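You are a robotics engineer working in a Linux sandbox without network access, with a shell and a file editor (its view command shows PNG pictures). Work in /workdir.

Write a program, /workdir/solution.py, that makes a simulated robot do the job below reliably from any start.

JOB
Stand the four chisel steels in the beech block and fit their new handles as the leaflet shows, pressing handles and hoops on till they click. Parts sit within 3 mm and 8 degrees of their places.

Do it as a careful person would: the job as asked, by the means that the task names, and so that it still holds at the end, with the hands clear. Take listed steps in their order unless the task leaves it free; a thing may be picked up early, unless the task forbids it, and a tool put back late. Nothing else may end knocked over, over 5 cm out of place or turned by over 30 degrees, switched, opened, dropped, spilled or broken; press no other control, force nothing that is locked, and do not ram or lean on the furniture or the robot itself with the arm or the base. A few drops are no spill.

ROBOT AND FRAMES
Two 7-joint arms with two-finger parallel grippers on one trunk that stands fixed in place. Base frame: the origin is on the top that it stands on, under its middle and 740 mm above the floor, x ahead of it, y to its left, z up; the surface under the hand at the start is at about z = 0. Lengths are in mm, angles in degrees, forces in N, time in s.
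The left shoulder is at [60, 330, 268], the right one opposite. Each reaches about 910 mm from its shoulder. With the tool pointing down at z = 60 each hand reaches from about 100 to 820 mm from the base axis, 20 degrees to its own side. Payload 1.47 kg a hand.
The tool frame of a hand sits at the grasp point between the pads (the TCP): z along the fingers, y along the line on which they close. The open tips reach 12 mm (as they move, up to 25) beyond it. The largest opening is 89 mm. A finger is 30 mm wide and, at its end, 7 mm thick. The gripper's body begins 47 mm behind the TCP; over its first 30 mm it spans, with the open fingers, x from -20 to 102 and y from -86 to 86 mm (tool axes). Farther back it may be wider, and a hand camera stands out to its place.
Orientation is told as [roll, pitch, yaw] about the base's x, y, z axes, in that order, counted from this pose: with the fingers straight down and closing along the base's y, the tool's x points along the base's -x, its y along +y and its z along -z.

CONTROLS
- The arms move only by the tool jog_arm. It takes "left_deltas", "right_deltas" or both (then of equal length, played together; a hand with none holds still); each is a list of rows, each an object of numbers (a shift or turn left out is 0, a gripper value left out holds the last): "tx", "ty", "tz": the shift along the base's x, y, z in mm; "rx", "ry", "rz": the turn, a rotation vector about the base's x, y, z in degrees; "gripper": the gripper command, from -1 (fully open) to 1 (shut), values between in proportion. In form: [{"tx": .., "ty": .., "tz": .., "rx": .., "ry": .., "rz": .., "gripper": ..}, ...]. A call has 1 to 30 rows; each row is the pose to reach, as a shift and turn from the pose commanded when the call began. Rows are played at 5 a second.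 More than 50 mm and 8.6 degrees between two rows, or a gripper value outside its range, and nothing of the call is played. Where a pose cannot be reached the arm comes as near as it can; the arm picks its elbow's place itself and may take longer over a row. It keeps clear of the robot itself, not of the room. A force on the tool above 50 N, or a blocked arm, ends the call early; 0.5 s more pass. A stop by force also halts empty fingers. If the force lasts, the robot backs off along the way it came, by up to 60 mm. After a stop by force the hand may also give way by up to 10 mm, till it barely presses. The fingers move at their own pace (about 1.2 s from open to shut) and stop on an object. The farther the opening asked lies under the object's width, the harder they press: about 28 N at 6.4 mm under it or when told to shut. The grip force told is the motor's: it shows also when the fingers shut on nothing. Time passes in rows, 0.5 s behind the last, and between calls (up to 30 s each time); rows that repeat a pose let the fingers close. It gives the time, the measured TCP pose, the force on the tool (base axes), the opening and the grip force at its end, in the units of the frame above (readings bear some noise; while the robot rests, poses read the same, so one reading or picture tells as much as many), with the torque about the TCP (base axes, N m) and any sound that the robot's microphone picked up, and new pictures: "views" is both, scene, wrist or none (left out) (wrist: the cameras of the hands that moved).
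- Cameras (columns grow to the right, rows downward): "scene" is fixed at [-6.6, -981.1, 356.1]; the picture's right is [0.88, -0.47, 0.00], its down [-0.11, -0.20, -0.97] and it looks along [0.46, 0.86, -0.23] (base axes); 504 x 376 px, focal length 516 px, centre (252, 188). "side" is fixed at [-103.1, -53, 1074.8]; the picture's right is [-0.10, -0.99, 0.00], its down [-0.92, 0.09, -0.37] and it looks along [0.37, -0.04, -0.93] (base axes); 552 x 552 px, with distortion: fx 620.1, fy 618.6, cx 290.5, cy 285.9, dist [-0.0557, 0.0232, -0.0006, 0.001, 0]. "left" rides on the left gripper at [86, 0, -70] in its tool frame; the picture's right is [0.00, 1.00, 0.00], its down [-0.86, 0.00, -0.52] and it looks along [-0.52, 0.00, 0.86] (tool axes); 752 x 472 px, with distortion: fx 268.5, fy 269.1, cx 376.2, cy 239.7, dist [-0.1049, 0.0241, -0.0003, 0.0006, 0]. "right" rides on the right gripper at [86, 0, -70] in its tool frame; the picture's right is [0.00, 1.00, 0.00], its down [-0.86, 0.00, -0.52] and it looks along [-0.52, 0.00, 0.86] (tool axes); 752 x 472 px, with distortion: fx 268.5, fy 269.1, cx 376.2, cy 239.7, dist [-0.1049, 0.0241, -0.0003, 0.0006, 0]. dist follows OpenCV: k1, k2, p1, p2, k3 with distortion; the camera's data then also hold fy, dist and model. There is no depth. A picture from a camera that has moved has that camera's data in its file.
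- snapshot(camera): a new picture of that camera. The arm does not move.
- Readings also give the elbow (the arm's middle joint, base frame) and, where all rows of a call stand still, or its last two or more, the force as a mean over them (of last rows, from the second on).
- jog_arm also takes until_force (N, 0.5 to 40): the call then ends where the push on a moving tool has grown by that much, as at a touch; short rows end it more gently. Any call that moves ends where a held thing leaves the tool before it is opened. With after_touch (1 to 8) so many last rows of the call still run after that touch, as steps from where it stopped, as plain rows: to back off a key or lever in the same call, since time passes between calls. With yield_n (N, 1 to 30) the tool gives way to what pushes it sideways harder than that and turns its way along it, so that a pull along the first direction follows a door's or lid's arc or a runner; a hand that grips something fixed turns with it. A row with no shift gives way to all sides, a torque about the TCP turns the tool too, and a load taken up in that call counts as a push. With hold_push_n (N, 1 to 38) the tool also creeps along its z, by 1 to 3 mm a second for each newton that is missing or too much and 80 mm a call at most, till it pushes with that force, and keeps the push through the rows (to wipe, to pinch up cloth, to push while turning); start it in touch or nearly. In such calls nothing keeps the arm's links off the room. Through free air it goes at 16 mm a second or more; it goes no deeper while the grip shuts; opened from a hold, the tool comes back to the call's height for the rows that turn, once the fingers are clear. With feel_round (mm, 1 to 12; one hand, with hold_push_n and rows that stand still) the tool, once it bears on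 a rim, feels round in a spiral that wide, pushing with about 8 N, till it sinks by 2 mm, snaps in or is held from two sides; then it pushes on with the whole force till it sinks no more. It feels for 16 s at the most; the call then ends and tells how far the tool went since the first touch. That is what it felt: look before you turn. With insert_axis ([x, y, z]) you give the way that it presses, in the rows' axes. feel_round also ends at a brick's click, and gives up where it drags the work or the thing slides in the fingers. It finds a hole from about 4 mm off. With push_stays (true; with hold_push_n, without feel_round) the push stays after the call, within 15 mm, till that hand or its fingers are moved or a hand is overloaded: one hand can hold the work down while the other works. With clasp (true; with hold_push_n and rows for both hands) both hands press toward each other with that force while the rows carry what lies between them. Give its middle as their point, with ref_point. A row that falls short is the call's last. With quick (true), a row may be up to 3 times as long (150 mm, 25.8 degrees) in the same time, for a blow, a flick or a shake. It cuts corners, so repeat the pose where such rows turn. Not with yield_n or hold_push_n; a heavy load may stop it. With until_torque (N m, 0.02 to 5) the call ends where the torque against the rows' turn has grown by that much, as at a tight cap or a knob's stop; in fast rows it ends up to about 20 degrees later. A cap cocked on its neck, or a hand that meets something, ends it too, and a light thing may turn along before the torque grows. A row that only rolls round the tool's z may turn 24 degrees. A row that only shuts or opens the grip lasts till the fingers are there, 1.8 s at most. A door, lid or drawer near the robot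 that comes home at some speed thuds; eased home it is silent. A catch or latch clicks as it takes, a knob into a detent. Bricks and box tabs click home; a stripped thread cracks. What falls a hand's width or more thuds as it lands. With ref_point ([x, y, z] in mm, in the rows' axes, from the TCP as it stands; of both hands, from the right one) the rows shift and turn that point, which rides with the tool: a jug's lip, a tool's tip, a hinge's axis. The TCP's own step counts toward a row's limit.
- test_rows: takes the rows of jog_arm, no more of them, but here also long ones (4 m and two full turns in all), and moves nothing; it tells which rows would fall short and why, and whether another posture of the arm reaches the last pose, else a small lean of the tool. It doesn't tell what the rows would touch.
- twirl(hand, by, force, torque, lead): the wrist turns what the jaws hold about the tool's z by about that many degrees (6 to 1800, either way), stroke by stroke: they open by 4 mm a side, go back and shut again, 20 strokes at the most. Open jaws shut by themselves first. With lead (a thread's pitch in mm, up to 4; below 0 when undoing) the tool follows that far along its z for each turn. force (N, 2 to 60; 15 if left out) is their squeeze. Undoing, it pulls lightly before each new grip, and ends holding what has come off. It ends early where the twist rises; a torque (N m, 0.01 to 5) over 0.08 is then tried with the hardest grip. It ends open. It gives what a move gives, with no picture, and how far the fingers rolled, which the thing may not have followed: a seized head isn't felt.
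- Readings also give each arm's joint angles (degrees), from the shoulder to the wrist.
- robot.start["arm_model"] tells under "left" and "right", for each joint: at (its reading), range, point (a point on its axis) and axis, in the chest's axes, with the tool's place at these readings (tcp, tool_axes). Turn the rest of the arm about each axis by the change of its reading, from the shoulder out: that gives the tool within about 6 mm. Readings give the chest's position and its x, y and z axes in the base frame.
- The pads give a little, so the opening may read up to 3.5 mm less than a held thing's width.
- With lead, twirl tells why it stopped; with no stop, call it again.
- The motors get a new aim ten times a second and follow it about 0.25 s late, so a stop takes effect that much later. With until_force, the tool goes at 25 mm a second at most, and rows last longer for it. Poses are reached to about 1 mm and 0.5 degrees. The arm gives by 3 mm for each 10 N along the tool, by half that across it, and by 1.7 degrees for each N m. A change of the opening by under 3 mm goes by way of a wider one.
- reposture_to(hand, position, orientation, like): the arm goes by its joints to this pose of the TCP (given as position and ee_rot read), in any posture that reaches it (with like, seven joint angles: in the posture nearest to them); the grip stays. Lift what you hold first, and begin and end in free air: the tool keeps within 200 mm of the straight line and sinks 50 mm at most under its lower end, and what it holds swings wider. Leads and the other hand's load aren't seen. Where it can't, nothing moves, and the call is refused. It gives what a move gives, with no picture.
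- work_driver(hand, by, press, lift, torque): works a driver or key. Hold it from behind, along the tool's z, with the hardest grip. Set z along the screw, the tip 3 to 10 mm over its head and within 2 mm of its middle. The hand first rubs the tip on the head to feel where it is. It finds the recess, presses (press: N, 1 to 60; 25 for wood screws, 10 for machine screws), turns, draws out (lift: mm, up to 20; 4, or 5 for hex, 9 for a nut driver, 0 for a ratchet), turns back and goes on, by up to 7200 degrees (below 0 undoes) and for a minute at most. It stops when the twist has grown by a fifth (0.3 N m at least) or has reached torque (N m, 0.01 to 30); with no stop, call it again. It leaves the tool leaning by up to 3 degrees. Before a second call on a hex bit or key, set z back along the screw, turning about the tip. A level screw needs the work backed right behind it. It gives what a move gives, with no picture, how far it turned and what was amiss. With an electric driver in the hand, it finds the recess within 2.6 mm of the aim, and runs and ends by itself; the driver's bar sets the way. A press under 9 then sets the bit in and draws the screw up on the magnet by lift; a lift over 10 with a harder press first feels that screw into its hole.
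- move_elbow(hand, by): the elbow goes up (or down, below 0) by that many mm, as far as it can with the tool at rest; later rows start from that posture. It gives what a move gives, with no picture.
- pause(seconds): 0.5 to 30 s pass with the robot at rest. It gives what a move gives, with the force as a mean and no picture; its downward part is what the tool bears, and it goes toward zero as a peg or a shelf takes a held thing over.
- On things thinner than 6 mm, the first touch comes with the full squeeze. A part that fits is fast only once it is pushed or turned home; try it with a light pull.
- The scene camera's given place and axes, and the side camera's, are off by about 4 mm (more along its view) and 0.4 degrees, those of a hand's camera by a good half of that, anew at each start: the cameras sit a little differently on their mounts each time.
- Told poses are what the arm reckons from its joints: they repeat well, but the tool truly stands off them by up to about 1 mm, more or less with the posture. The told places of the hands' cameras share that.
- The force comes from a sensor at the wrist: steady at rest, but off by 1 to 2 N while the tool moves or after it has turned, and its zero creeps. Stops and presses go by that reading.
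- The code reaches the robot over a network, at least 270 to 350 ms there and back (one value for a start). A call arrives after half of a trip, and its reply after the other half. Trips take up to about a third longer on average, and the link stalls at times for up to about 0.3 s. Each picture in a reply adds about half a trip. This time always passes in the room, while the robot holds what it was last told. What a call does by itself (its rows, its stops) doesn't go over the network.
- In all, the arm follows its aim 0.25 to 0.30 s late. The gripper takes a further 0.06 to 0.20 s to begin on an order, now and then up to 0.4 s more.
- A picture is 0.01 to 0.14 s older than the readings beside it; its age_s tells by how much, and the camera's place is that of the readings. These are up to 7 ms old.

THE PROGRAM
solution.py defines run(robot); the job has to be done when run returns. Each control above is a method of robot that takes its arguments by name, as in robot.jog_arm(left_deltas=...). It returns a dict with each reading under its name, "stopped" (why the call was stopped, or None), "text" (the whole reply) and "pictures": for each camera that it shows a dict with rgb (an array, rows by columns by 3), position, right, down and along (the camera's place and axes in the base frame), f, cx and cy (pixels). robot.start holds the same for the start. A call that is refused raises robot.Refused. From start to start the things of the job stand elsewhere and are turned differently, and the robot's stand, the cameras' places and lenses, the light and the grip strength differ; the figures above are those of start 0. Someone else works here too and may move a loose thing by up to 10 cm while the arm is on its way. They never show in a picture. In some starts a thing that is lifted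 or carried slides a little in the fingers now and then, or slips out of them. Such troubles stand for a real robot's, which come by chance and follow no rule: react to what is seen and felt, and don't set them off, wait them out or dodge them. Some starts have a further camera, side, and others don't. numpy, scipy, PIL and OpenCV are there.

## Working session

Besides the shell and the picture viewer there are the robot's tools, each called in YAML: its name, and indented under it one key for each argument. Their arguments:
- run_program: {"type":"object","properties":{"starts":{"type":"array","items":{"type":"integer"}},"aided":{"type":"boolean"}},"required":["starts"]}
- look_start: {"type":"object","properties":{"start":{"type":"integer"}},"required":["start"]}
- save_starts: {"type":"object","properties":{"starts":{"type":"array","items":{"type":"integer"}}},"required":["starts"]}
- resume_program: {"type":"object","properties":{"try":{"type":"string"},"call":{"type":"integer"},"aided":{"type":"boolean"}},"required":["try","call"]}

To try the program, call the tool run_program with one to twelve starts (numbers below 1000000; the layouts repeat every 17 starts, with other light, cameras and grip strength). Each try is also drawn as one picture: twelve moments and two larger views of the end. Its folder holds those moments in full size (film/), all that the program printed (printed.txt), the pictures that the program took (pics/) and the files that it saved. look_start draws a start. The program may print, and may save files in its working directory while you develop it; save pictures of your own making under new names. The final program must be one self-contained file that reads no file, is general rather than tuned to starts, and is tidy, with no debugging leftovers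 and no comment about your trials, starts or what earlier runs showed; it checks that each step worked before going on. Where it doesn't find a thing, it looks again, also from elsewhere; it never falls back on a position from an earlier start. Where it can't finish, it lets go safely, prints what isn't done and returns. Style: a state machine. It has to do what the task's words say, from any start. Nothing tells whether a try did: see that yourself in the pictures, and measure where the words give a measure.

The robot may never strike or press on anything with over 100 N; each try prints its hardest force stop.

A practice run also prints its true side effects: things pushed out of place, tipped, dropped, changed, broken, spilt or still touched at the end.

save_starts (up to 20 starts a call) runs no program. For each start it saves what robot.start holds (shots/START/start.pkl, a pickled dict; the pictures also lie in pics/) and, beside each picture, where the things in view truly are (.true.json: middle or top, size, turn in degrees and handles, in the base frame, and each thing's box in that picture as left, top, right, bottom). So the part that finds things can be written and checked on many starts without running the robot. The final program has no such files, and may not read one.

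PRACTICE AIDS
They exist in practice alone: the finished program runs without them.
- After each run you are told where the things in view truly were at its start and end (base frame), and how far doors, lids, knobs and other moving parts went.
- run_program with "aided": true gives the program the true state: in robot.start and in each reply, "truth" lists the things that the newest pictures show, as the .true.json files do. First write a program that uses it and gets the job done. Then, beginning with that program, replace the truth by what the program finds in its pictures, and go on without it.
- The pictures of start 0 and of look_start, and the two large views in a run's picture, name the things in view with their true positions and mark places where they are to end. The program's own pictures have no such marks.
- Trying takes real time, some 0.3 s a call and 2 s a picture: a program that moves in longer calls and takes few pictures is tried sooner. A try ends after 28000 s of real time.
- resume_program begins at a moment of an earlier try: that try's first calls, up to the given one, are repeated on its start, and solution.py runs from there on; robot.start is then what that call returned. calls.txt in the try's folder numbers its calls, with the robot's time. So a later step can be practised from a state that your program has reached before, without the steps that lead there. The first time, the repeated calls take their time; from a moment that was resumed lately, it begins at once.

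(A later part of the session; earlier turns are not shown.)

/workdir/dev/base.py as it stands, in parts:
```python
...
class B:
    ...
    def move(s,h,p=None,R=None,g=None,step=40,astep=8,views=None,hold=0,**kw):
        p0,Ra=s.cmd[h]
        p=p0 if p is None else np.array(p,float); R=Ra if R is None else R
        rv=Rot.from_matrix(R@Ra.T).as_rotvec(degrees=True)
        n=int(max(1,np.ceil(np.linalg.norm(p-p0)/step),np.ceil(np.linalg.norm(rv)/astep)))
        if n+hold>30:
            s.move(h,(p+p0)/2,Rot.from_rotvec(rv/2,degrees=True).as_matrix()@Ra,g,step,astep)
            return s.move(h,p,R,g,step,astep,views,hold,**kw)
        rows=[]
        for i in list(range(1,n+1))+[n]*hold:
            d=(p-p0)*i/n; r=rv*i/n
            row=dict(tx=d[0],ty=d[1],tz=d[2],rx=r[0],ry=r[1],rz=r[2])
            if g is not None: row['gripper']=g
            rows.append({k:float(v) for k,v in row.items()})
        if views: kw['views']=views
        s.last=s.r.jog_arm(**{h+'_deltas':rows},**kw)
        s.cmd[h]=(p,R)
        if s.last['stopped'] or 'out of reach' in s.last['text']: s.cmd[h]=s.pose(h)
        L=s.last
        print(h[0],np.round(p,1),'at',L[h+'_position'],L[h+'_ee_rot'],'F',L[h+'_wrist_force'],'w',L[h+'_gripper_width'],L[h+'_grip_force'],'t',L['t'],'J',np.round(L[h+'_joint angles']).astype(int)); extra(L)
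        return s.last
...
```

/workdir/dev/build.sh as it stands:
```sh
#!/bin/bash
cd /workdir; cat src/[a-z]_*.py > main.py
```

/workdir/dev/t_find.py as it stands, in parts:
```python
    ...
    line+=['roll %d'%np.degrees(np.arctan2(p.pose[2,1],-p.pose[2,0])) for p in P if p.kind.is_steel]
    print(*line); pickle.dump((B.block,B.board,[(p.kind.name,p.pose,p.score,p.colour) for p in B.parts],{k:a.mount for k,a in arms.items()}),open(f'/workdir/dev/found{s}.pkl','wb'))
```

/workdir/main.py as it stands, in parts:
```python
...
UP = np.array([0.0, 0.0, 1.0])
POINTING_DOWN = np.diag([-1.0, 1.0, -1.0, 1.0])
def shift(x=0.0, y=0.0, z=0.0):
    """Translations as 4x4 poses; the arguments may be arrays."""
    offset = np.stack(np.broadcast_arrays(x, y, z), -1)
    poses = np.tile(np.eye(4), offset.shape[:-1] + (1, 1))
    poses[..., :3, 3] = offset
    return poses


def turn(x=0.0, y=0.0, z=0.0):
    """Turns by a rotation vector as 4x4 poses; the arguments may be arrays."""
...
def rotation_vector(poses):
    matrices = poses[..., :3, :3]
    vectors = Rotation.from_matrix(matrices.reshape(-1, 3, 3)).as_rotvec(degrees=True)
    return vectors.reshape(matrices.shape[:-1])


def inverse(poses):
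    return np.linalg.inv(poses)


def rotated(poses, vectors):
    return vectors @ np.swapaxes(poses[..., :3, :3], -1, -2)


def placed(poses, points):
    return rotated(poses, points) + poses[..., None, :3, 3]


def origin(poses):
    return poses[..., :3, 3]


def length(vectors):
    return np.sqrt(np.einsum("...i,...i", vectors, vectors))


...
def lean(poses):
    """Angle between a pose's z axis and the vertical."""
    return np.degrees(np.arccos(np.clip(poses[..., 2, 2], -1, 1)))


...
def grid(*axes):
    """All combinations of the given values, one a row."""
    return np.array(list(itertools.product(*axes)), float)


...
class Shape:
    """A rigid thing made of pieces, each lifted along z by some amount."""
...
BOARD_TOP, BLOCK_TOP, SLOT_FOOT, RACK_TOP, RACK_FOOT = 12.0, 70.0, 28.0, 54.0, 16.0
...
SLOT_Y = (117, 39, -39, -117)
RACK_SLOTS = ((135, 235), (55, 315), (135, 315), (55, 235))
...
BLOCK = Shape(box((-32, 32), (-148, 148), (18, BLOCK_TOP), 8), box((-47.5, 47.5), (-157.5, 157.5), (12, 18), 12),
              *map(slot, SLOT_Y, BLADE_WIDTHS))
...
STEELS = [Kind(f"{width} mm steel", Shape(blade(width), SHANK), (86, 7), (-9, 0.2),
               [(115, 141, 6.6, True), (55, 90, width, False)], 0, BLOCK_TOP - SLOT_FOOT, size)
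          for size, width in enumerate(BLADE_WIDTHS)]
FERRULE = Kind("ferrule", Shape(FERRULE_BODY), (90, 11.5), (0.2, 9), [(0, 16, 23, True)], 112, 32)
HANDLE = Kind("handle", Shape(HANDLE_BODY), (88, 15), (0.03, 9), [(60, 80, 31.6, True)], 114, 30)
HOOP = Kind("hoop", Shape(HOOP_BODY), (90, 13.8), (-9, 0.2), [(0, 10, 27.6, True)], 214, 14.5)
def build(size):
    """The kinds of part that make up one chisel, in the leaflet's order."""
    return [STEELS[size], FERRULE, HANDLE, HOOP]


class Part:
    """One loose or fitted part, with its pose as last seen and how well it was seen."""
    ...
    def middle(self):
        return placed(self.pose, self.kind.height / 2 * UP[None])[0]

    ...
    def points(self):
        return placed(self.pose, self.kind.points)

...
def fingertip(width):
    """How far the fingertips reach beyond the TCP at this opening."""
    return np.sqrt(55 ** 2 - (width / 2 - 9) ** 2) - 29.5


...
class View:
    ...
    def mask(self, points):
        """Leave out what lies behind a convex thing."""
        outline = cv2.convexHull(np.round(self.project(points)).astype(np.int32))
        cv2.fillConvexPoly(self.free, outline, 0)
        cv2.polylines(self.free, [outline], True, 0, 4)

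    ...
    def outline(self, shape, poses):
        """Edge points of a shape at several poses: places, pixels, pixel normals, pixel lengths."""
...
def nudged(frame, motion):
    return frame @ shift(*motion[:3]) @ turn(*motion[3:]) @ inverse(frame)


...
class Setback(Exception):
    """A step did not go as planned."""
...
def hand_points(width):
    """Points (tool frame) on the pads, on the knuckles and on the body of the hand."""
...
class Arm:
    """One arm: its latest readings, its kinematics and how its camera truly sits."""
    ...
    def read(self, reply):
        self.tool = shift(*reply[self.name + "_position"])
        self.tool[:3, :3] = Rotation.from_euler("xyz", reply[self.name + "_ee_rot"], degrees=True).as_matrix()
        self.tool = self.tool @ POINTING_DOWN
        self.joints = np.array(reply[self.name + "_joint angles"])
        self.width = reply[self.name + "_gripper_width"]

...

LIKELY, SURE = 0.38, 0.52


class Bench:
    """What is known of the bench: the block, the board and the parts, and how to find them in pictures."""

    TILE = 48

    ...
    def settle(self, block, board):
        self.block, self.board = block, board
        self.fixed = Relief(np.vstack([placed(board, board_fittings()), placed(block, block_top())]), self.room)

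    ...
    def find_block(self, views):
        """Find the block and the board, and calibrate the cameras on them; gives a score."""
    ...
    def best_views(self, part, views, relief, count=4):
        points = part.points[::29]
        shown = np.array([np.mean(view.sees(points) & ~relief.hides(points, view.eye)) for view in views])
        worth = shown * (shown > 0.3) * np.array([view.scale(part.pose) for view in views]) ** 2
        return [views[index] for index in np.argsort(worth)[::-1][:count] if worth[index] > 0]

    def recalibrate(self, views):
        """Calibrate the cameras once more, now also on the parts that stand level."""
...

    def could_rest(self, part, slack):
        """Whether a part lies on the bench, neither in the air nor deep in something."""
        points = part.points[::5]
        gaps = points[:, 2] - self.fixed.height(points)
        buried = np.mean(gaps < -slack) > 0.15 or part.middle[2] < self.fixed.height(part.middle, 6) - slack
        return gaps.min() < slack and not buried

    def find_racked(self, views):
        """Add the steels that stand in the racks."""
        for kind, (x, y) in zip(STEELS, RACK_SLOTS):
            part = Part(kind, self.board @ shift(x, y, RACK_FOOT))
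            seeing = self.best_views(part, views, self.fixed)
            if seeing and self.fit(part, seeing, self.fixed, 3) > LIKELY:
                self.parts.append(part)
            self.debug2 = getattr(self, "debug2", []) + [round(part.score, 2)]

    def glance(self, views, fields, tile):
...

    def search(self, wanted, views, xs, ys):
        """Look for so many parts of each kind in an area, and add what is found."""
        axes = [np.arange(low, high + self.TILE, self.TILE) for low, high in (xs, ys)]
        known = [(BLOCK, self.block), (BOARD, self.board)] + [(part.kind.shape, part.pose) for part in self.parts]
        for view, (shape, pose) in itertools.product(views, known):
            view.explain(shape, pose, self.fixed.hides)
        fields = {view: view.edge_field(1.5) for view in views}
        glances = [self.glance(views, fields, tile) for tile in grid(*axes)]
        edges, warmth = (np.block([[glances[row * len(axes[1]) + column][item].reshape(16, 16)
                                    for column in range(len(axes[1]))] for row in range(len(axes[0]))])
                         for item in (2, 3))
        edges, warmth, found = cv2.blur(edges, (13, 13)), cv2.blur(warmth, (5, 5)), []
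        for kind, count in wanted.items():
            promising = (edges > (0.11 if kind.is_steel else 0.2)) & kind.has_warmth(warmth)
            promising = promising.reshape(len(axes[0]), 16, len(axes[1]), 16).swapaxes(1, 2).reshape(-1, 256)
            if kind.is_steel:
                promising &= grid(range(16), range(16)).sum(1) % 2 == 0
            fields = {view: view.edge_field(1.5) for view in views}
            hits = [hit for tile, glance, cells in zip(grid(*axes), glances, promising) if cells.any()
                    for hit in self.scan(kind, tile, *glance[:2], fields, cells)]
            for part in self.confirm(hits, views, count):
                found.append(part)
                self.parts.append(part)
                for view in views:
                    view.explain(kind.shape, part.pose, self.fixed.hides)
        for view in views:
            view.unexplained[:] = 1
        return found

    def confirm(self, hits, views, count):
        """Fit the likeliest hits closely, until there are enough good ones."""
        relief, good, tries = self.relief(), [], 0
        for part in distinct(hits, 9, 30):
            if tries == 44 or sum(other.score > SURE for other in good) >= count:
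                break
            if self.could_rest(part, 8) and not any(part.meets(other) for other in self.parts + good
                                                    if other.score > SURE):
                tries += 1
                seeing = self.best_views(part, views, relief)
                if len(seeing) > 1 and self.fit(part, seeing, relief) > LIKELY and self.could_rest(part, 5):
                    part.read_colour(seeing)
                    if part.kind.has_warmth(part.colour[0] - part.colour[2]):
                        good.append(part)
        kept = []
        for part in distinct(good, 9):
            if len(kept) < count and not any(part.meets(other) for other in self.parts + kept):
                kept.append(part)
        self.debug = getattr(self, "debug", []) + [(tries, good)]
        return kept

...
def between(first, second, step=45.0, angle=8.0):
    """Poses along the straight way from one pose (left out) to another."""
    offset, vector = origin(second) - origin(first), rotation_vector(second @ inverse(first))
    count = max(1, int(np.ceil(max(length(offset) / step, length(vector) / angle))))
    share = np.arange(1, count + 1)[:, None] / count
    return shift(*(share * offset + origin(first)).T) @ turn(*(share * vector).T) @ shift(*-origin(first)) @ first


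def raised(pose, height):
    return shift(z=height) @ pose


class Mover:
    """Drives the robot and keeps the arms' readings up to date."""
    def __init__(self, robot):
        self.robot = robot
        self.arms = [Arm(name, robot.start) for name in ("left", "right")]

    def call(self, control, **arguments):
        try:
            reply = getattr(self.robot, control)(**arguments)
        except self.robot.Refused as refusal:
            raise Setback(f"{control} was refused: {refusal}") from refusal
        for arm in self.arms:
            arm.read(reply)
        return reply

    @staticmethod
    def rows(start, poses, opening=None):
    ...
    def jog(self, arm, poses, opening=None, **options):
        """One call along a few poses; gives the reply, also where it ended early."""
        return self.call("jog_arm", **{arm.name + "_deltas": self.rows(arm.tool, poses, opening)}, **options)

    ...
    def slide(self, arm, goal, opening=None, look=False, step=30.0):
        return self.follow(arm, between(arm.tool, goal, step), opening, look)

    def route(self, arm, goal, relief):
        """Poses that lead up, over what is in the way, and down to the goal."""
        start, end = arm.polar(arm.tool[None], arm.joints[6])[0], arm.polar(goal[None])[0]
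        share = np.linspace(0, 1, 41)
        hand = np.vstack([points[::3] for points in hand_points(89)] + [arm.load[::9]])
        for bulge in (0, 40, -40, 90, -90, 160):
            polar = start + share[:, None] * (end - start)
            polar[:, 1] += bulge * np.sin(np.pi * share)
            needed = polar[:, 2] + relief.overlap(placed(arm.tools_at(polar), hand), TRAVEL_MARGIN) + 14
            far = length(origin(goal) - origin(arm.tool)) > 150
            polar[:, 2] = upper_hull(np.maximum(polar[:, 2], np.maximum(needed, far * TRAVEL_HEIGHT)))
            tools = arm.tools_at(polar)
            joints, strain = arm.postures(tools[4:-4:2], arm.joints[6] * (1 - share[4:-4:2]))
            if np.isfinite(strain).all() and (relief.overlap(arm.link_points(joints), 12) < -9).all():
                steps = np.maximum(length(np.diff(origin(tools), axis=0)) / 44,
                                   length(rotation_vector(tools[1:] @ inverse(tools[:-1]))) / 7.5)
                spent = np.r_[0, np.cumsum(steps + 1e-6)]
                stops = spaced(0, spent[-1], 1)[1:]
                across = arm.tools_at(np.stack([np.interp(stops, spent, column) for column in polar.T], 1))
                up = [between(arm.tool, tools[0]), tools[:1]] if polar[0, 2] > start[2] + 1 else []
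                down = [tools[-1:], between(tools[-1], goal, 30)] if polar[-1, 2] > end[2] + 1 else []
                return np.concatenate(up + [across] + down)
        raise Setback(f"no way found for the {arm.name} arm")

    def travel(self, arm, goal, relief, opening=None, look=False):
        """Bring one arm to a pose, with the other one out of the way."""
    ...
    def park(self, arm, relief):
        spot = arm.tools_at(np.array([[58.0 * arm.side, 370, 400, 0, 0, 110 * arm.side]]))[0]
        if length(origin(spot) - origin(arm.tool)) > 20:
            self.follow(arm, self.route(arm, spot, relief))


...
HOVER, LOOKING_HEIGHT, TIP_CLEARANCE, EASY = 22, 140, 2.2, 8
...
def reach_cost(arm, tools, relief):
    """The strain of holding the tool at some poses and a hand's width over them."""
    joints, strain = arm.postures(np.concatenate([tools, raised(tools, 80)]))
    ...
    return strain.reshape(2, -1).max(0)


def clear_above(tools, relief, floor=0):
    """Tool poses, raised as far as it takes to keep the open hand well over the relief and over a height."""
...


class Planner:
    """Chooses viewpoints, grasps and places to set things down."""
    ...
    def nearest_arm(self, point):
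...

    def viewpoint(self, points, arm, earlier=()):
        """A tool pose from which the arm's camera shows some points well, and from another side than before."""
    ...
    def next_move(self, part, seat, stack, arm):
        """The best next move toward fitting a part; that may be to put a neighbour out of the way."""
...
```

```bash
cd /workdir; python3 - <<'EOF'
p='src/g_mover.py'; s=open(p).read()
s=s.replace('''        self.arms = [Arm(name, robot.start) for name in ("left", "right")]
''','''        self.arms = [Arm(name, robot.start) for name in ("left", "right")]
        self.clicks = 0
''')
s=s.replace('''            arm.read(reply)
        return reply
''','''            arm.read(reply)
        self.clicks += "snap" in reply["text"]
        return reply
''')
s=s.replace('''    def route(self''','''    def grip(self, arm, opening):
        reply = self.jog(arm, np.array([arm.tool] * 3), opening, views="none")
        if reply["stopped"]:
            raise Setback(f"the {arm.name} fingers were stopped: {reply['stopped']}")

    def press(self, arm, goal, force):
        """Go slowly to a pose, or until the push has grown by a force; gives the way that is left."""
        step = max(2.5, length(origin(goal) - origin(arm.tool)) / 27)
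        self.jog(arm, between(arm.tool, goal, step)[np.r_[:len(between(arm.tool, goal, step)), -1]],
                 until_force=force, views="none")
        return length(origin(goal) - origin(arm.tool))

    def route(self''')
s=s.replace('''        step = max(2.5, length(origin(goal) - origin(arm.tool)) / 27)
        self.jog(arm, between(arm.tool, goal, step)[np.r_[:len(between(arm.tool, goal, step)), -1]],
                 until_force=force, views="none")
''','''        poses = between(arm.tool, goal, max(2.5, length(origin(goal) - origin(arm.tool)) / 27))
        self.jog(arm, np.concatenate([poses, poses[-1:]]), until_force=force, views="none")
''')
open(p,'w').write(s)
p='src/f_bench.py'; s=open(p).read()
s=s.replace('''    def find_racked(self, views):
        """Add the steels that stand in the racks."""
        for kind, (x, y) in zip(STEELS, RACK_SLOTS):
            part = Part(kind, self.board @ shift(x, y, RACK_FOOT))
            seeing = self.best_views(part, views, self.fixed)
            if seeing and self.fit(part, seeing, self.fixed, 3) > LIKELY:
                self.parts.append(part)
            self.debug2 = getattr(self, "debug2", []) + [round(part.score, 2)]
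''','''    def missing(self):
        """How many parts of each kind have not been found."""
        wanted = collections.Counter({HANDLE: 4, FERRULE: 4, **dict.fromkeys(STEELS[::-1], 1), HOOP: 4})
        return wanted - collections.Counter(part.kind for part in self.parts)

    def find_racked(self, views):
        """Add the steels that stand in the racks."""
        for kind, (x, y) in zip(STEELS, RACK_SLOTS):
            part = Part(kind, self.board @ shift(x, y, RACK_FOOT))
            seeing = self.best_views(part, views, self.fixed)
            if kind in self.missing() and seeing and self.fit(part, seeing, self.fixed, 3) > LIKELY:
                self.parts.append(part)

    def sort_handles(self):
        """Tell by their colours which chisel each loose handle belongs on."""
        handles = [part for part in self.parts if part.kind is HANDLE]

        def misfit(sizes):
            errors = np.array([part.colour for part in handles]) @ TINT - WOODS[list(sizes)]
            taken = any(part.fitted and part.size != size for part, size in zip(handles, sizes))
            return np.square(errors - errors.sum(0) / (len(handles) + 2)).sum() + 100 * taken

        if handles:
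            for part, size in zip(handles, min(itertools.permutations(range(4), len(handles)), key=misfit)):
                part.size = size
''')
s=s.replace('''LIKELY, SURE = 0.38, 0.52
''','''LIKELY, SURE = 0.38, 0.52

# Brightness, red over green and green over blue of ash, boxwood, stained wood and walnut,
# which the leaflet puts on the steels from the narrowest to the broadest.
TINT = np.array([[1 / 6, 1, 0], [1 / 6, -1, 1], [1 / 6, 0, -1]])
WOODS = np.array([[2.36, 0.13, 0.26], [2.19, 0.37, 0.46], [2.08, 0.58, 0.07], [2.03, 0.19, 0.12]])
''')
s=s.replace('''    def search(self, wanted, views, xs, ys):
        """Look for so many parts of each kind in an area, and add what is found."""
        axes''','''    def search(self, views, xs, ys):
        """Look for the missing parts in the racks and in an area, and add what is found."""
        self.find_racked(views)
        axes''')
s=s.replace("edges, warmth, found = cv2.blur(edges, (13, 13)), cv2.blur(warmth, (5, 5)), []","edges, warmth = cv2.blur(edges, (13, 13)), cv2.blur(warmth, (5, 5))")
s=s.replace("for kind, count in wanted.items():","for kind, count in self.missing().items():")
s=s.replace("                found.append(part)\n","")
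s=s.replace("        return found\n","        self.sort_handles()\n")
s=s.replace('''        self.debug = getattr(self, "debug", []) + [(tries, good)]\n''','')
open(p,'w').write(s)
EOF
cat > src/i_job.py <<'EOF'


# ---------------------------------------------------------------- the job

# x, y, yaw and pitch of the left hand for a look over the bench; the right one's are their mirror images.
SURVEY = [(400, 130, 0, 0), (240, 240, 0, 15), (360, 480, 75, 0), (200, 480, 120, 15),
          (240, 160, 105, 0), (480, 120, 180, 0), (480, 320, 180, 0)]
BENCH_AREA = np.array([[0, 576], [-576, 576]])
OPEN = 89
AIM_OFFSETS = [(0, 0), (0, 0), (1.2, 0), (-1.2, 0), (0, 1.2), (0, -1.2)]


def aligned(pose, target):
    """A pose brought onto a target's place and axis by the least turn."""
    axis = np.cross(pose[:3, 2], target[:3, 2])
    swing = turn(*np.degrees(np.arcsin(length(axis))) * axis / max(length(axis), 1e-9))
    return shift(*origin(target)) @ swing @ shift(*-origin(pose)) @ pose


def strayed(before, after, kind):
    """How far either end of a part is from where it was; a ring's axis counts as if it were longer."""
    ends = (kind.height / 2 + np.array([[-1], [1]]) * max(kind.height / 2, 20)) * UP
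    return length(placed(before, ends) - placed(after, ends)).max()


class Job:
    """The state machine.  Each state is a method that gives the next one; a Setback leads to recover."""

    def __init__(self, robot):
        self.mover, self.bench = Mover(robot), Bench()
        self.planner = Planner(self.bench, self.mover.arms)
        self.stacks = [[] for _ in SLOT_Y]
        self.views, self.doubted = [], []
        self.arm = self.mover.arms[0]
        self.part = self.size = self.move = self.held = self.lost_at = None
        self.surveys = self.attempts = self.clicks = 0
        self.patience = 60

    def run(self):
        state = self.survey
        while state:
            try:
                state = state()
            except Setback as setback:
                print(f"{state.__name__}: {setback}")
                self.patience -= 1
                state = None if state == self.finish else self.recover if self.patience > 0 else self.finish
        undone = [f"{kind.name} in slot {size + 1}" for size, stack in enumerate(self.stacks)
                  for kind in build(size)[len(stack):]]
        print("Not done: " + ", ".join(undone) if undone else "All four chisels are fitted.")

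    # ---- finding things

    def survey(self):
        """Look over the whole bench, each time from somewhat different places."""
        relief = self.bench.relief()
        dx, dy, _ = rotated(turn(z=137 * self.surveys), np.array([45.0, 0, 0])) * (self.surveys > 0)
        self.surveys += 1
        for self.arm, (x, y, yaw, pitch) in itertools.product(self.mover.arms, SURVEY):
            side = self.arm.side
            goal = (shift(x + dx, side * (y + dy), 230) @ turn(z=side * (yaw + abs(dx))) @ turn(y=pitch)
                    @ POINTING_DOWN)
            goal = clear_above(goal[None], relief)
            if np.isfinite(reach_cost(self.arm, goal, relief))[0]:
                self.views.append(self.mover.travel(self.arm, goal[0], relief, OPEN, look=True))
        first = self.bench.block is None
        if first and self.bench.find_block(self.views) < SURE:
            self.bench.__init__()
            raise Setback("the block was not found")
        self.bench.search(self.views, *BENCH_AREA)
        if first:
            self.bench.recalibrate(self.views)
        self.views = []
        return self.choose

    def look(self, points):
        """Take a picture of some points, from another side than the pictures so far."""
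        self.arm = self.planner.nearest_arm(points.mean(0))
        goal = self.planner.viewpoint(points, self.arm, self.views)
        self.views.append(self.mover.travel(self.arm, goal, self.bench.relief(), OPEN, look=True))

    def confirm(self, part, views):
        """Whether the pictures show a part about where it was; if so, its pose is brought up to date."""
        relief, seen = self.bench.relief([part]), Part(part.kind, part.pose)
        views = self.bench.best_views(part, views, relief)
        if views and self.bench.fit(seen, views, relief) > LIKELY - 0.15 and length(seen.middle - part.middle) > 3:
            self.bench.fit(seen, views, relief)
        if seen.score > LIKELY:
            part.pose, part.score = seen.pose, seen.score
        return seen.score > LIKELY

    def lose(self, part, place):
        """Forget where a part is; gives the state that looks for it."""
        print(f"a {part.kind.name} is not where it was")
        if part in self.bench.parts:
            self.bench.parts.remove(part)
        self.lost_at, self.views = place, self.views[-1:]
        self.surveys, self.patience = min(self.surveys, 1), self.patience - 1
        return self.search_nearby

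    def search_nearby(self):
        """Look round the place where a part went missing."""
        centre = np.clip(self.lost_at[:2], *(BENCH_AREA + [[100, 0], [0, 0]]).T)
        for offset in rotated(turn(z=[20, 110, 200, 290]), np.array([70.0, 0, 0])):
            spot = np.clip(centre + offset[:2], *(BENCH_AREA + [[130, 0], [0, 0]]).T)
            self.look(np.c_[spot + grid(*[(-30, 0, 30)] * 2), np.full(9, 25)])
        self.bench.search(self.views, *(centre[:, None] + (-120, 120)))
        return self.choose

    # ---- taking a part

    def choose(self):
        """Pick the next part of the leaflet's current step."""
        step = min(map(len, self.stacks))
        tasks = [(part, size) for size, stack in enumerate(self.stacks) for part in self.bench.parts
                 if len(stack) == step < 4 and part.kind is build(size)[step] and not part.fitted
                 and part.size in (None, size)]
        if step == 4 or self.patience <= 0:
            return self.finish
        if self.bench.block is None or self.bench.missing() and self.surveys < (2 if tasks else 4):
            return self.survey
        if not tasks:
            return self.finish
        self.part, self.size = min(tasks, key=lambda task: (
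            task[0].failures, task[0] is not self.part, task[0].upright == (task[0].kind is HANDLE)))
        return self.locate

    def locate(self):
        """Look at the part closely, and at any neighbour that doesn't show where it should."""
        part, self.views = self.part, []
        for _ in range(1 if part.upright else 2):
            self.look(part.points)
        if not self.confirm(part, self.views):
            return self.lose(part, part.middle)
        relief = self.bench.relief()
        for other in [other for other in self.bench.parts if other is not part and not other.fitted]:
            if length(other.middle - part.middle) < 160 and not self.bench.shows(other, self.views, relief):
                self.look(other.points)
                if not self.confirm(other, self.views[-1:]):
                    return self.lose(other, other.middle)
        return self.approach

    def seat(self):
        """Where the part belongs, from what has last been seen of its slot or its stack."""
        stack = self.stacks[self.size]
        foot = stack[0].pose if stack else self.bench.block @ shift(0, SLOT_Y[self.size], SLOT_FOOT)
        return foot @ shift(z=self.part.kind.seat)

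    def approach(self):
        """Plan the move, bring the open fingers over the part, and look once more."""
        self.move = move = self.planner.next_move(self.part, self.seat(), self.stacks[self.size], self.arm)
        if not move:
            raise Setback(f"no way found to take a {self.part.kind.name}")
        part, before, self.arm = move.part, move.part.pose, move.arm
        tips = placed(move.pick, hand_points(round(move.opening))[0])[:, 2].min()
        self.mover.grip(self.arm, move.opening)
        view = self.mover.travel(self.arm, raised(move.pick, part.points[:, 2].max() + 14 - tips),
                                 self.bench.relief(), look=True)
        if not self.confirm(part, [view]) if part.upright else not self.bench.shows(part, [view], self.bench.fixed):
            self.views = [view]
            self.rise()
            return self.lose(part, part.middle)
        if strayed(before, part.pose, part.kind) > 3:
            self.patience -= 1
            self.rise()
            return self.choose if self.patience <= 0 else self.approach
        self.move = move._replace(pick=shift(*(origin(part.pose) - origin(before)) * (1, 1, 0)) @ move.pick)
        return self.take

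    def take(self):
        """Go down round the part, shut the fingers and lift it."""
        move, arm = self.move, self.arm
        self.mover.slide(arm, raised(move.pick, origin(arm.tool)[2] - origin(move.pick)[2]))
        if self.mover.press(arm, move.pick, 4) > 3:
            raise Setback("the fingers met something on the way down")
        self.mover.grip(arm, 0)
        if not self.is_holding():
            raise Setback(f"the fingers shut to {arm.width:.1f} mm, not on a {move.part.kind.name}")
        self.bench.parts.remove(move.part)
        self.hold(inverse(move.grasp))
        self.views, self.attempts, self.clicks = [], 0, self.mover.clicks
        self.mover.slide(arm, raised(arm.tool, 48), step=12)
        return self.carry

    def is_holding(self):
        return -min(4, self.move.width / 2) < self.arm.width - self.move.width < 2.5

    def hold(self, pose):
        """Note how the part sits in the tool's frame; None when the hand is empty."""
        self.held = pose
        self.arm.load = np.zeros((0, 3)) if pose is None else placed(pose, self.move.part.kind.points)

    def rise(self):
        """Draw the hand straight up, clear of everything."""
        self.mover.slide(self.arm, clear_above(self.arm.tool[None], self.bench.relief())[0], step=15)

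    # ---- placing it

    def carry(self):
        """Bring the part over its goal and look at it there."""
        move = self.move
        over = raised(move.goal, HOVER + move.fits * move.part.kind.entry) @ inverse(self.held)
        self.views = [self.mover.travel(self.arm, over, self.bench.relief(), look=True)]
        return self.align if move.fits else self.set_down

    def measure_held(self, view):
        """See how the part sits between the pads."""
        kind = self.move.part.kind
        if not self.is_holding():
            raise Setback(f"the {kind.name} has left the fingers")
        axis = self.held[:3, 2]
        along = (fingertip(self.move.width) - 8) * axis[2] - origin(self.held) @ axis
        frame = shift(*origin(self.held) + np.clip(along, 0, kind.height) * axis) @ turn(y=np.degrees(
            np.arctan2(axis[0], axis[2])))
        spread, best = [3, 1, 3, 1.5, 5, 7 if kind.is_steel else 0.1], (None, 0)
        for slid, swung in grid((0, -7, 7), (0, -12, 12)):
            start = view.tool @ nudged(frame, [0, 0, slid, 0, swung, 0]) @ self.held
            fit = refine(kind.shape, start, [view], view.tool @ frame, spread, reach=4)
            best = max(best, fit, key=lambda fit: fit[1])
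            if best[1] > SURE:
                break
        if best[1] < LIKELY - 0.1:
            raise Setback(f"the {kind.name} doesn't show in the fingers")
        self.hold(inverse(view.tool) @ best[0])
        view.mask(placed(best[0], kind.points[::3]))

    def measure_seat(self, view):
        """See where the slot is, or how the chisel stands in it."""
        stack = self.stacks[self.size]
        hidden = self.bench.relief(stack).hides
        pivot = self.bench.block @ shift(0, SLOT_Y[self.size], BLOCK_TOP)
        if stack:
            showing = stack[2:] or stack
            shape = Shape(*[(piece, lift + part.kind.seat) for part in showing for piece, lift in part.kind.shape.pieces])
            foot, score = refine(shape, stack[0].pose, [view], pivot, [1.5, 1.5, 0.5, 1.5, 1.5, 2], hidden, 7)
        else:
            block, score = refine(BLOCK, self.bench.block, [view], pivot, [2, 2, 0.4, 0.05, 0.05, 0.7], hidden, 5)
        if score < LIKELY - 0.1:
            raise Setback(f"slot {self.size + 1} doesn't show where it should")
        for part in stack:
            part.pose = foot @ shift(z=part.kind.seat)
        if not stack:
            self.bench.settle(block, self.bench.board)

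    def seated_tool(self):
        """The tool's pose with the held part on its seat."""
        seat = self.seat() @ shift(*AIM_OFFSETS[self.attempts % len(AIM_OFFSETS)])
        if self.part.kind.is_steel:
            return seat @ turn(z=180 * (self.move.goal[:3, 0] @ seat[:3, 0] < 0)) @ inverse(self.held)
        return aligned(self.arm.tool @ self.held, seat) @ inverse(self.held)

    def over_seat(self, height):
        return shift(*height * self.seat()[:3, 2]) @ self.seated_tool()

    def align(self):
        """Measure the part and its seat in one picture, and line them up."""
        for _ in range(3):
            self.measure_held(self.views[-1])
            self.measure_seat(self.views[-1])
            over = self.over_seat(self.part.kind.entry + HOVER)
            if strayed(over @ self.held, self.arm.tool @ self.held, self.part.kind) < 4:
                break
            self.views = [self.mover.slide(self.arm, over, look=True)]
        return self.insert

    def insert(self):
        """Lower the part onto its seat; press a handle or a hoop until it clicks."""
        kind, arm = self.part.kind, self.arm
        self.mover.slide(arm, self.over_seat(kind.entry + 5), step=8)
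        goal = self.over_seat(-5)
        for force in (3, 8, 14):
            left = self.mover.press(arm, goal, force) - 5
            if not self.is_holding():
                raise Setback(f"the {kind.name} has left the fingers")
            if self.mover.clicks > self.clicks or left < 3 and kind not in (HANDLE, HOOP):
                return self.release
            if left > kind.entry - 4:
                break
        raise Setback(f"the {kind.name} stopped {left:.0f} mm short of its seat")

    def set_down(self):
        """Lower the part onto a free spot."""
        self.measure_held(self.views[-1])
        move, arm = self.move, self.arm
        goal = aligned(arm.tool @ self.held, move.goal) @ inverse(self.held)
        tips = placed(goal, hand_points(round(move.width))[0])[:, 2].min()
        goal = raised(goal, max(-2, BOARD_TOP + 0.5 - tips))
        self.mover.slide(arm, raised(goal, 14), step=8)
        self.mover.press(arm, goal, 3)
        return self.release

    def release(self):
        part = self.move.part
        part.pose = self.arm.tool @ self.held
        self.mover.grip(self.arm, self.move.opening)
        self.hold(None)
        self.bench.parts.append(part)
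        if self.move.fits:
            return self.check
        part.pose = raised(part.pose, BOARD_TOP - part.points[:, 2].min())
        self.patience -= 1
        self.rise()
        return self.choose

    def check(self):
        """Make sure, with the hand drawn back, that the part sits on its seat."""
        part, stack, seat = self.part, self.stacks[self.size], self.seat()
        part.pose = aligned(part.pose, seat)
        view = self.mover.slide(self.arm, clear_above(self.arm.tool[None], self.bench.relief())[0], look=True, step=15)
        pivot = self.bench.block @ shift(0, SLOT_Y[self.size], BLOCK_TOP)
        pose, score = refine(part.kind.shape, part.pose, [view], pivot, [1, 1, 3, 1, 1, 2],
                             self.bench.relief(stack + [part]).hides, 5)
        if self.mover.clicks == self.clicks and (score < LIKELY or abs(origin(pose)[2] - origin(seat)[2]) > 3):
            self.views = [view]
            return self.lose(part, part.middle)
        part.fitted, part.size = True, self.size
        stack.append(part)
        return self.choose

    # ---- when something goes wrong

    def recover(self):
        """Get the hand clear, and go on from what it holds."""
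        move, arm = self.move, self.arm
        if self.held is not None and self.is_holding():
            self.attempts += 1
            self.mover.slide(arm, raised(arm.tool, move.part.kind.entry), step=5)
            return self.carry
        dropped, place = self.held is not None, origin(arm.tool)
        self.hold(None)
        if move and arm.width < move.opening:
            self.mover.grip(arm, move.opening)
        self.rise()
        if dropped:
            return self.lose(move.part, place)
        if self.part:
            self.part.failures += 1
        return self.choose

    def finish(self):
        """Leave the hands clear."""
        for arm in self.mover.arms:
            self.mover.park(arm, self.bench.relief())


def run(robot):
    Job(robot).run()
EOF
python3 - <<'EOF'
p='/workdir/src/f_bench.py'; s=open(p).read()
s=s.replace('''    def could_rest(self''','''    def shows(self, part, views, relief):
        """False where a part should show in the pictures and doesn't."""
        views = self.best_views(part, views, relief)
        spread = [1.5, 1.5, 1.5, 2, 2, 2]
        return not views or refine(part.kind.shape, part.pose, views, shift(*part.middle), spread,
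                                   relief.hides, 3)[1] > LIKELY - 0.08

    def could_rest(self''')
open(p,'w').write(s)
p='/workdir/src/i_job.py'; s=open(p).read()
s=s.replace('''        relief = self.bench.relief()
        for other in [other for other in self.bench.parts if other is not part and not other.fitted]:
            if length(other.middle - part.middle) < 160 and not self.bench.shows(other, self.views, relief):''','''        for other in [other for other in self.bench.parts if other is not part and not other.fitted]:
            if length(other.middle - part.middle) < 160 and not self.bench.shows(other, self.views):''')
s=s.replace("self.bench.shows(part, [view], self.bench.fixed)","self.bench.shows(part, [view])")
open(p,'w').write(s)
p='/workdir/src/f_bench.py'; s=open(p).read()
s=s.replace('''    def shows(self, part, views, relief):
        """False where a part should show in the pictures and doesn't."""
        views''','''    def shows(self, part, views):
        """False where a part should show in the pictures and doesn't."""
        relief = self.relief([part])
        views''')
open(p,'w').write(s)
EOF
bash dev/build.sh
cat > dev/hooks.py <<'EOF'
"""development wrapper: logs to log.txt, saves overlays in dbg/"""
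import sys,os,time,pickle,re,inspect,resource,traceback
sys.path.insert(0,'/workdir/dev')
import numpy as np, cv2
cv2.setNumThreads(1)
def install(M):
    np.set_printoptions(precision=1,suppress=True,linewidth=200)
    os.makedirs('dbg',exist_ok=True); F=open('log.txt','w',buffering=1); S=dict(n=0,t=0,k=0,truth={})
    def log(*a): print(*a,file=F)
    M.print=lambda *a:(log('!!',*a),print('#%d'%S['n'],*a))
    call=M.Mover.call
    def c(self,control,**kw):
        S['n']+=1
        try: r=call(self,control,**kw)
        except M.Setback as e: log(' #%d refused'%S['n'],e); raise
        S['t']=r.get('t',0); h=re.findall(r'heard[^\n]*|out of reach[^\n]*',r['text'])
        name='left' if 'left_deltas' in kw or kw.get('hand')=='left' else 'right'
        if r['stopped'] or h or 'until_force' in kw:
            log('   #%d'%S['n'],control,kw.get('until_force',''),'STOP %s'%r['stopped'][:60] if r['stopped'] else '',*h,np.array(r[name+'_position']),'F',np.array(r[name+'_wrist_force']),'w',r[name+'_gripper_width'])
        if r.get('truth'): S['truth']=r['truth']
        return r
    M.Mover.call=c
    def crop(v,shape,pose,hidden):
        P,px,n,w=[i[0] for i in v.outline(shape,pose[None])]
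        if hidden is not None and len(P): w=w*~hidden(P,v.eye)
        if not len(px): return None
        lo=np.clip(px.min(0)-14,0,[700,420]).astype(int); hi=np.clip(px.max(0)+14,lo+20,[752,472]).astype(int); s=min(4,420/max(hi-lo))
        im=cv2.resize(v.rgb[lo[1]:hi[1],lo[0]:hi[0],::-1],None,fx=s,fy=s,interpolation=cv2.INTER_CUBIC); im=(255*(im/255.)**.8).astype(np.uint8)
        for u in ((px[w>.2]-lo+.5)*s-.5): cv2.circle(im,(int(u[0]*16),int(u[1]*16)),12,(0,255,0),-1,cv2.LINE_AA,4)
        return im
    def save(tag,views,shape,pose,hidden,score):
        for j,v in enumerate(views[:2]):
            im=crop(v,shape,pose,hidden)
            if im is None: continue
            cv2.putText(im,'%d %s %.2f'%(S['n'],tag,score),(2,12),0,.42,(0,0,255),1,cv2.LINE_AA); S['k']+=1
            cv2.imwrite('dbg/%03d_%03d_%s.jpg'%(S['n'],S['k'],tag),im)
    refine=M.refine; last={}
    def rf(shape,pose,views,frame,spread,hidden=None,reach=6.0):
        p,sc=refine(shape,pose,views,frame,spread,hidden,reach); who=sys._getframe(1).f_code.co_name
        if who in('measure_held','measure_seat','check','shows','measure_block','measure_stack','is_seated'):
            if who!='shows' or sc<.45:
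                m=M.inverse(frame)@p@M.inverse(pose)@frame
                log('   ',who,'%.2f'%sc,M.origin(m),M.rotation_vector(m),*([M.origin(frame)] if who=='shows' else [])); save(who.replace('measure_',''),views,shape,p,hidden,sc)
        return p,sc
    M.refine=rf
    fit=M.Bench.fit
    def ft(self,part,views,relief,reach=6.0):
        before=part.middle; sc=fit(self,part,views,relief,reach)
        if sys._getframe(2).f_code.co_name!='search':
            log('    fit',part.kind.name,len(views),'%.2f'%sc,part.middle,'d',part.middle-before,'lean %.0f'%M.lean(part.pose)); save('fit',views,part.kind.shape,part.pose,relief.hides,sc)
        return sc
    M.Bench.fit=ft
    nm=M.Planner.next_move
    def nmv(self,*a):
        m=nm(self,*a)
        if m:
            tl=lambda T:'%+d'%((180-M.lean(T))*np.sign(T[2,0]+1e-6))
            log('    plan',m.part.kind.name,m.arm.name,'%.1f'%m.cost,'fit' if m.fits else 'PARK %s'%M.origin(m.goal),tl(m.pick),tl(m.goal@m.grasp),'w',m.width,m.opening)
        return m
    M.Planner.next_move=nmv
    def wrap(name):
        f=getattr(M.Job,name)
        def g(self,*a):
            if name in('choose','recover','survey','search_nearby','press_home','finish'): log('#%d t%.0f'%(S['n'],S['t']),name)
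            if name=='locate': log('  locate',self.part.kind.name,self.part.middle,'-> slot',self.size)
            if name in('survey','search_nearby','choose'):
                try: pickle.dump(dict(block=self.bench.block,board=self.bench.board,mounts=[a.mount for a in self.mover.arms],parts=[(p.kind.name,p.pose,p.score,p.size,p.fitted,p.colour) for p in self.bench.parts]),open('dbg/state%03d.pkl'%S['n'],'wb'))
                except Exception: pass
            r=f(self,*a)
            if name in('survey','search_nearby'): log('    found',' '.join('%s(%d,%d,%d)%.2f'%(p.kind.name[:3],*p.middle[:2],M.lean(p.pose),p.score) for p in self.bench.parts if not p.fitted),'missing',[k.name for k in self.bench.missing()])
            return r
        g.__name__=name; setattr(M.Job,name,g)
    for n in('survey','search_nearby','choose','locate','recover','finish','press_home'):
        if hasattr(M.Job,n): wrap(n)
    def done(): print('calls',S['n'],'t %.0f'%S['t'],'cpu %.0f'%time.process_time(),'MB',resource.getrusage(0).ru_maxrss//1024)
    return S,log,done
EOF
cat > solution.py <<'EOF'
import sys; sys.path.insert(0,'/workdir'); sys.path.insert(0,'/workdir/dev')
import main, hooks
def run(robot):
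    S,log,done=hooks.install(main)
    main.run(robot); done()
EOF
python3 -c "import main"; grep -n "'t'\|\"t\"" runs/010_start10/solution.py dev/base.py | head -3
```

```text
runs/010_start10/solution.py:29:        print(h[0],np.round(p,1),'at',L[h+'_position'],L[h+'_ee_rot'],'F',L[h+'_wrist_force'],'w',L[h+'_gripper_width'],L[h+'_grip_force'],'t',L['t'],'J',np.round(L[h+'_joint angles']).astype(int)); extra(L)
runs/010_start10/solution.py:55:        print('REPO',h,p,rpy,like,'at',L[h+'_position'],L[h+'_ee_rot'],'t',L['t'],'J',L[h+'_joint angles']); extra(L)
dev/base.py:29:        print(h[0],np.round(p,1),'at',L[h+'_position'],L[h+'_ee_rot'],'F',L[h+'_wrist_force'],'w',L[h+'_gripper_width'],L[h+'_grip_force'],'t',L['t'],'J',np.round(L[h+'_joint angles']).astype(int)); extra(L)
```

run_program:
  starts: [1,4]

```text
start 1: the program ran to its end; ended at 1269 s after 352 calls; force stops 1, the hardest at 50 N; side effects: steel broadest is still touched; picture: runs/015_start1/film.png
truly, at the start (base frame, mm): narrow chisel steel middle [419.0, 385.0, 88.0], turned -90.0 degrees; brass ferrule middle [314.0, 557.0, 8.0], turned -158.0 degrees; medium chisel steel middle [339.0, 465.0, 88.0], turned -90.0 degrees; brass ferrule middle [200.0, 133.0, 20.0], turned 142.0 degrees; wide chisel steel middle [419.0, 465.0, 88.0], turned -90.0 degrees; brass ferrule middle [379.0, 509.0, 20.0], turned -171.0 degrees; broadest chisel steel middle [458.0, 86.0, 19.0], turned -175.0 degrees; brass ferrule middle [397.0, 153.0, 20.0], turned 154.0 degrees; ash handle middle [123.0, -9.0, 57.0], turned 42.0 degrees; steel hoop middle [90.0, -209.0, 6.0], turned 66.0 degrees; boxwood handle middle [515.0, -101.0, 57.0], turned 74.0 degrees; steel hoop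 middle [410.0, 57.0, 18.0], turned 85.0 degrees; stained handle middle [459.0, -139.0, 69.0], turned -158.0 degrees; steel hoop middle [172.0, 219.0, 18.0], turned -173.0 degrees; walnut handle middle [382.0, -140.0, 69.0], turned 137.0 degrees; steel hoop middle [364.0, 84.0, 18.0], turned -26.0 degrees
truly, at the end (base frame, mm): narrow chisel steel middle [307.0, 312.0, 19.0], turned -91.0 degrees; brass ferrule middle [314.0, 557.0, 8.0], turned -158.0 degrees; medium chisel steel middle [358.0, 453.0, 88.0], turned -91.0 degrees; brass ferrule middle [210.0, 124.0, 20.0], turned 140.0 degrees; wide chisel steel middle [436.0, 450.0, 88.0], turned -91.0 degrees; brass ferrule middle [397.0, 496.0, 20.0], turned -173.0 degrees; broadest chisel steel middle [265.0, 642.0, 316.0], turned -88.0 degrees; brass ferrule middle [407.0, 140.0, 20.0], turned 153.0 degrees; ash handle middle [123.0, -9.0, 57.0], turned 42.0 degrees; steel hoop middle [90.0, -209.0, 6.0], turned 66.0 degrees; boxwood handle middle [515.0, -101.0, 57.0], turned 74.0 degrees; steel hoop middle [418.0, 43.0, 18.0], turned 83.0 degrees; stained handle middle [498.0, -206.0, 15.0], turned 27.0 degrees; steel hoop middle [183.0, 211.0, 18.0], turned -174.0 degrees; walnut handle middle [418.0, -212.0, 27.0], turned -163.0 degrees; steel hoop middle [373.0, 72.0, 18.0], turned -27.0 degrees
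 mm steel
#192 a ferrule is not where it was
#227 approach: the left arm fell short of its goal
#228 recover: the left arm fell short of its goal
#231 locate: the left arm fell short of its goal
#242 take: the left arm was stopped: stopped in row 5 (left hand): the held thing left the tool; the commanded pose is now the measured one
#244 a 30 mm steel is not where it was
#279 align: slot 4 doesn't show where it should
#281 align: slot 4 doesn't show where it should
#283 align: slot 4 doesn't show where it should
#285 align: slot 4 doesn't show where it should
#287 align: slot 4 doesn't show where it should
#289 align: slot 4 doesn't show where it should
#291 align: slot 4 doesn't show where it should
#293 align: slot 4 doesn't show where it should
#295 align: slot 4 doesn't show where it should
#297 align: slot 4 doesn't show where it should
#299 align: slot 4 doesn't show where it should
#301 align: slot 4 doesn't show where it should
#303 align: slot 4 doesn't show where it should
#305 align: slot 4 doesn't show where it should
#307 align: slot 4 doesn't show where it should
#309 align: slot 4 doesn't show where it should
#311 align: slot 4 doesn't show where it should
#313 align: slot 4 doesn't show where it should
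#315 align: slot 4 doesn't show where it should
#317 align: slot 4 doesn't show where it should
#319 align: slot 4 doesn't show where it should
#321 align: slot 4 doesn't show where it should
#323 align: slot 4 doesn't show where it should
#325 align: slot 4 doesn't show where it should
#327 align: slot 4 doesn't show where it should
#329 align: slot 4 doesn't show where it should
#331 align: slot 4 doesn't show where it should
#333 align: slot 4 doesn't show where it should
#335 align: slot 4 doesn't show where it should
#337 align: slot 4 doesn't show where it should
#339 align: slot 4 doesn't show where it should
#341 align: slot 4 doesn't show where it should
#343 align: slot 4 doesn't show where it should
#345 align: slot 4 doesn't show where it should
#347 align: slot 4 doesn't show where it should
#349 align: slot 4 doesn't show where it should
#351 align: slot 4 doesn't show where it should
#352 Not done: 10 mm steel in slot 1, ferrule in slot 1, handle in slot 1, hoop in slot 1, 16 mm steel in slot 2, ferrule in slot 2, handle in slot 2, hoop in slot 2, 22 mm steel in slot 3, ferrule in slot 3, handle in slot 3, hoop in slot 3, 30 mm steel in slot 4, ferrule in slot 4, handle in slot 4, hoop in slot 4
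calls 352 t 1268 cpu 174 MB 456

start 4: the program ran to its end; ended at 841 s after 308 calls; force stops 0; side effects: handle medium is still touched; picture: runs/015_start4/film.png
truly, at the start (base frame, mm): narrow chisel steel middle [469.0, 235.0, 88.0], turned -90.0 degrees; brass ferrule middle [388.0, 358.0, 20.0], turned 153.0 degrees; medium chisel steel middle [389.0, 315.0, 88.0], turned -90.0 degrees; brass ferrule middle [466.0, 17.0, 20.0], turned -176.0 degrees; wide chisel steel middle [469.0, 315.0, 88.0], turned -90.0 degrees; brass ferrule middle [340.0, 263.0, 20.0], turned -130.0 degrees; broadest chisel steel middle [423.0, 187.0, 19.0], turned 170.0 degrees; brass ferrule middle [235.0, 259.0, 20.0], turned 131.0 degrees; ash handle middle [220.0, -319.0, 69.0], turned -129.0 degrees; steel hoop middle [339.0, -198.0, 18.0], turned -80.0 degrees; boxwood handle middle [247.0, -133.0, 69.0], turned 15.0 degrees; steel hoop middle [437.0, -376.0, 18.0], turned -7.0 degrees; stained handle middle [232.0, -49.0, 69.0], turned -98.0 degrees; steel hoop middle [445.0, -251.0, 18.0], turned -56.0 degrees; walnut handle middle [462.0, -74.0, 69.0], turned 121.0 degrees; steel hoop middle [252.0, -397.0, 14.0], turned 73.0 degrees
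truly, at the end (base frame, mm): narrow chisel steel middle [337.0, 117.0, 100.0], turned -90.0 degrees; brass ferrule middle [338.0, -38.0, 148.0], turned 93.0 degrees; medium chisel steel middle [334.0, 39.0, 100.0], turned -90.0 degrees; brass ferrule middle [338.0, -116.0, 148.0], turned 67.0 degrees; wide chisel steel middle [336.0, -39.0, 100.0], turned -90.0 degrees; brass ferrule middle [332.0, 39.0, 148.0], turned -152.0 degrees; broadest chisel steel middle [336.0, -117.0, 100.0], turned -90.0 degrees; brass ferrule middle [338.0, 117.0, 148.0], turned 115.0 degrees; ash handle middle [340.0, 117.0, 199.0], turned -85.0 degrees; steel hoop middle [339.0, -198.0, 18.0], turned -80.0 degrees; boxwood handle middle [250.0, -645.0, 381.0], turned -93.0 degrees; steel hoop middle [437.0, -376.0, 18.0], turned -7.0 degrees; stained handle middle [232.0, -49.0, 69.0], turned -98.0 degrees; steel hoop middle [445.0, -251.0, 18.0], turned -56.0 degrees; walnut handle middle [462.0, -74.0, 69.0], turned 121.0 degrees; steel hoop middle [252.0, -397.0, 14.0], turned 73.0 degrees
ot 2 doesn't show where it should
#213 align: slot 2 doesn't show where it should
#215 align: slot 2 doesn't show where it should
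#217 align: slot 2 doesn't show where it should
#219 align: slot 2 doesn't show where it should
#221 align: slot 2 doesn't show where it should
#223 align: slot 2 doesn't show where it should
#225 align: slot 2 doesn't show where it should
#227 align: slot 2 doesn't show where it should
#229 align: slot 2 doesn't show where it should
#231 align: slot 2 doesn't show where it should
#233 align: slot 2 doesn't show where it should
#235 align: slot 2 doesn't show where it should
#237 align: slot 2 doesn't show where it should
#239 align: slot 2 doesn't show where it should
#241 align: slot 2 doesn't show where it should
#243 align: slot 2 doesn't show where it should
#245 align: slot 2 doesn't show where it should
#247 align: slot 2 doesn't show where it should
#249 align: slot 2 doesn't show where it should
#251 align: slot 2 doesn't show where it should
#253 align: slot 2 doesn't show where it should
#255 align: slot 2 doesn't show where it should
#257 align: slot 2 doesn't show where it should
#259 align: slot 2 doesn't show where it should
#261 align: slot 2 doesn't show where it should
#263 align: slot 2 doesn't show where it should
#265 align: slot 2 doesn't show where it should
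#267 align: slot 2 doesn't show where it should
#269 align: slot 2 doesn't show where it should
#271 align: slot 2 doesn't show where it should
#273 align: slot 2 doesn't show where it should
#275 align: slot 2 doesn't show where it should
#277 align: slot 2 doesn't show where it should
#279 align: slot 2 doesn't show where it should
#281 align: slot 2 doesn't show where it should
#283 align: slot 2 doesn't show where it should
#285 align: slot 2 doesn't show where it should
#287 align: slot 2 doesn't show where it should
#289 align: slot 2 doesn't show where it should
#291 align: slot 2 doesn't show where it should
#293 align: slot 2 doesn't show where it should
#295 align: slot 2 doesn't show where it should
#297 align: slot 2 doesn't show where it should
#299 align: slot 2 doesn't show where it should
#301 align: slot 2 doesn't show where it should
#303 align: slot 2 doesn't show where it should
#305 align: slot 2 doesn't show where it should
#307 align: slot 2 doesn't show where it should
#308 Not done: hoop in slot 1, handle in slot 2, hoop in slot 2, handle in slot 3, hoop in slot 3, handle in slot 4, hoop in slot 4
calls 308 t 841 cpu 58 MB 412
```

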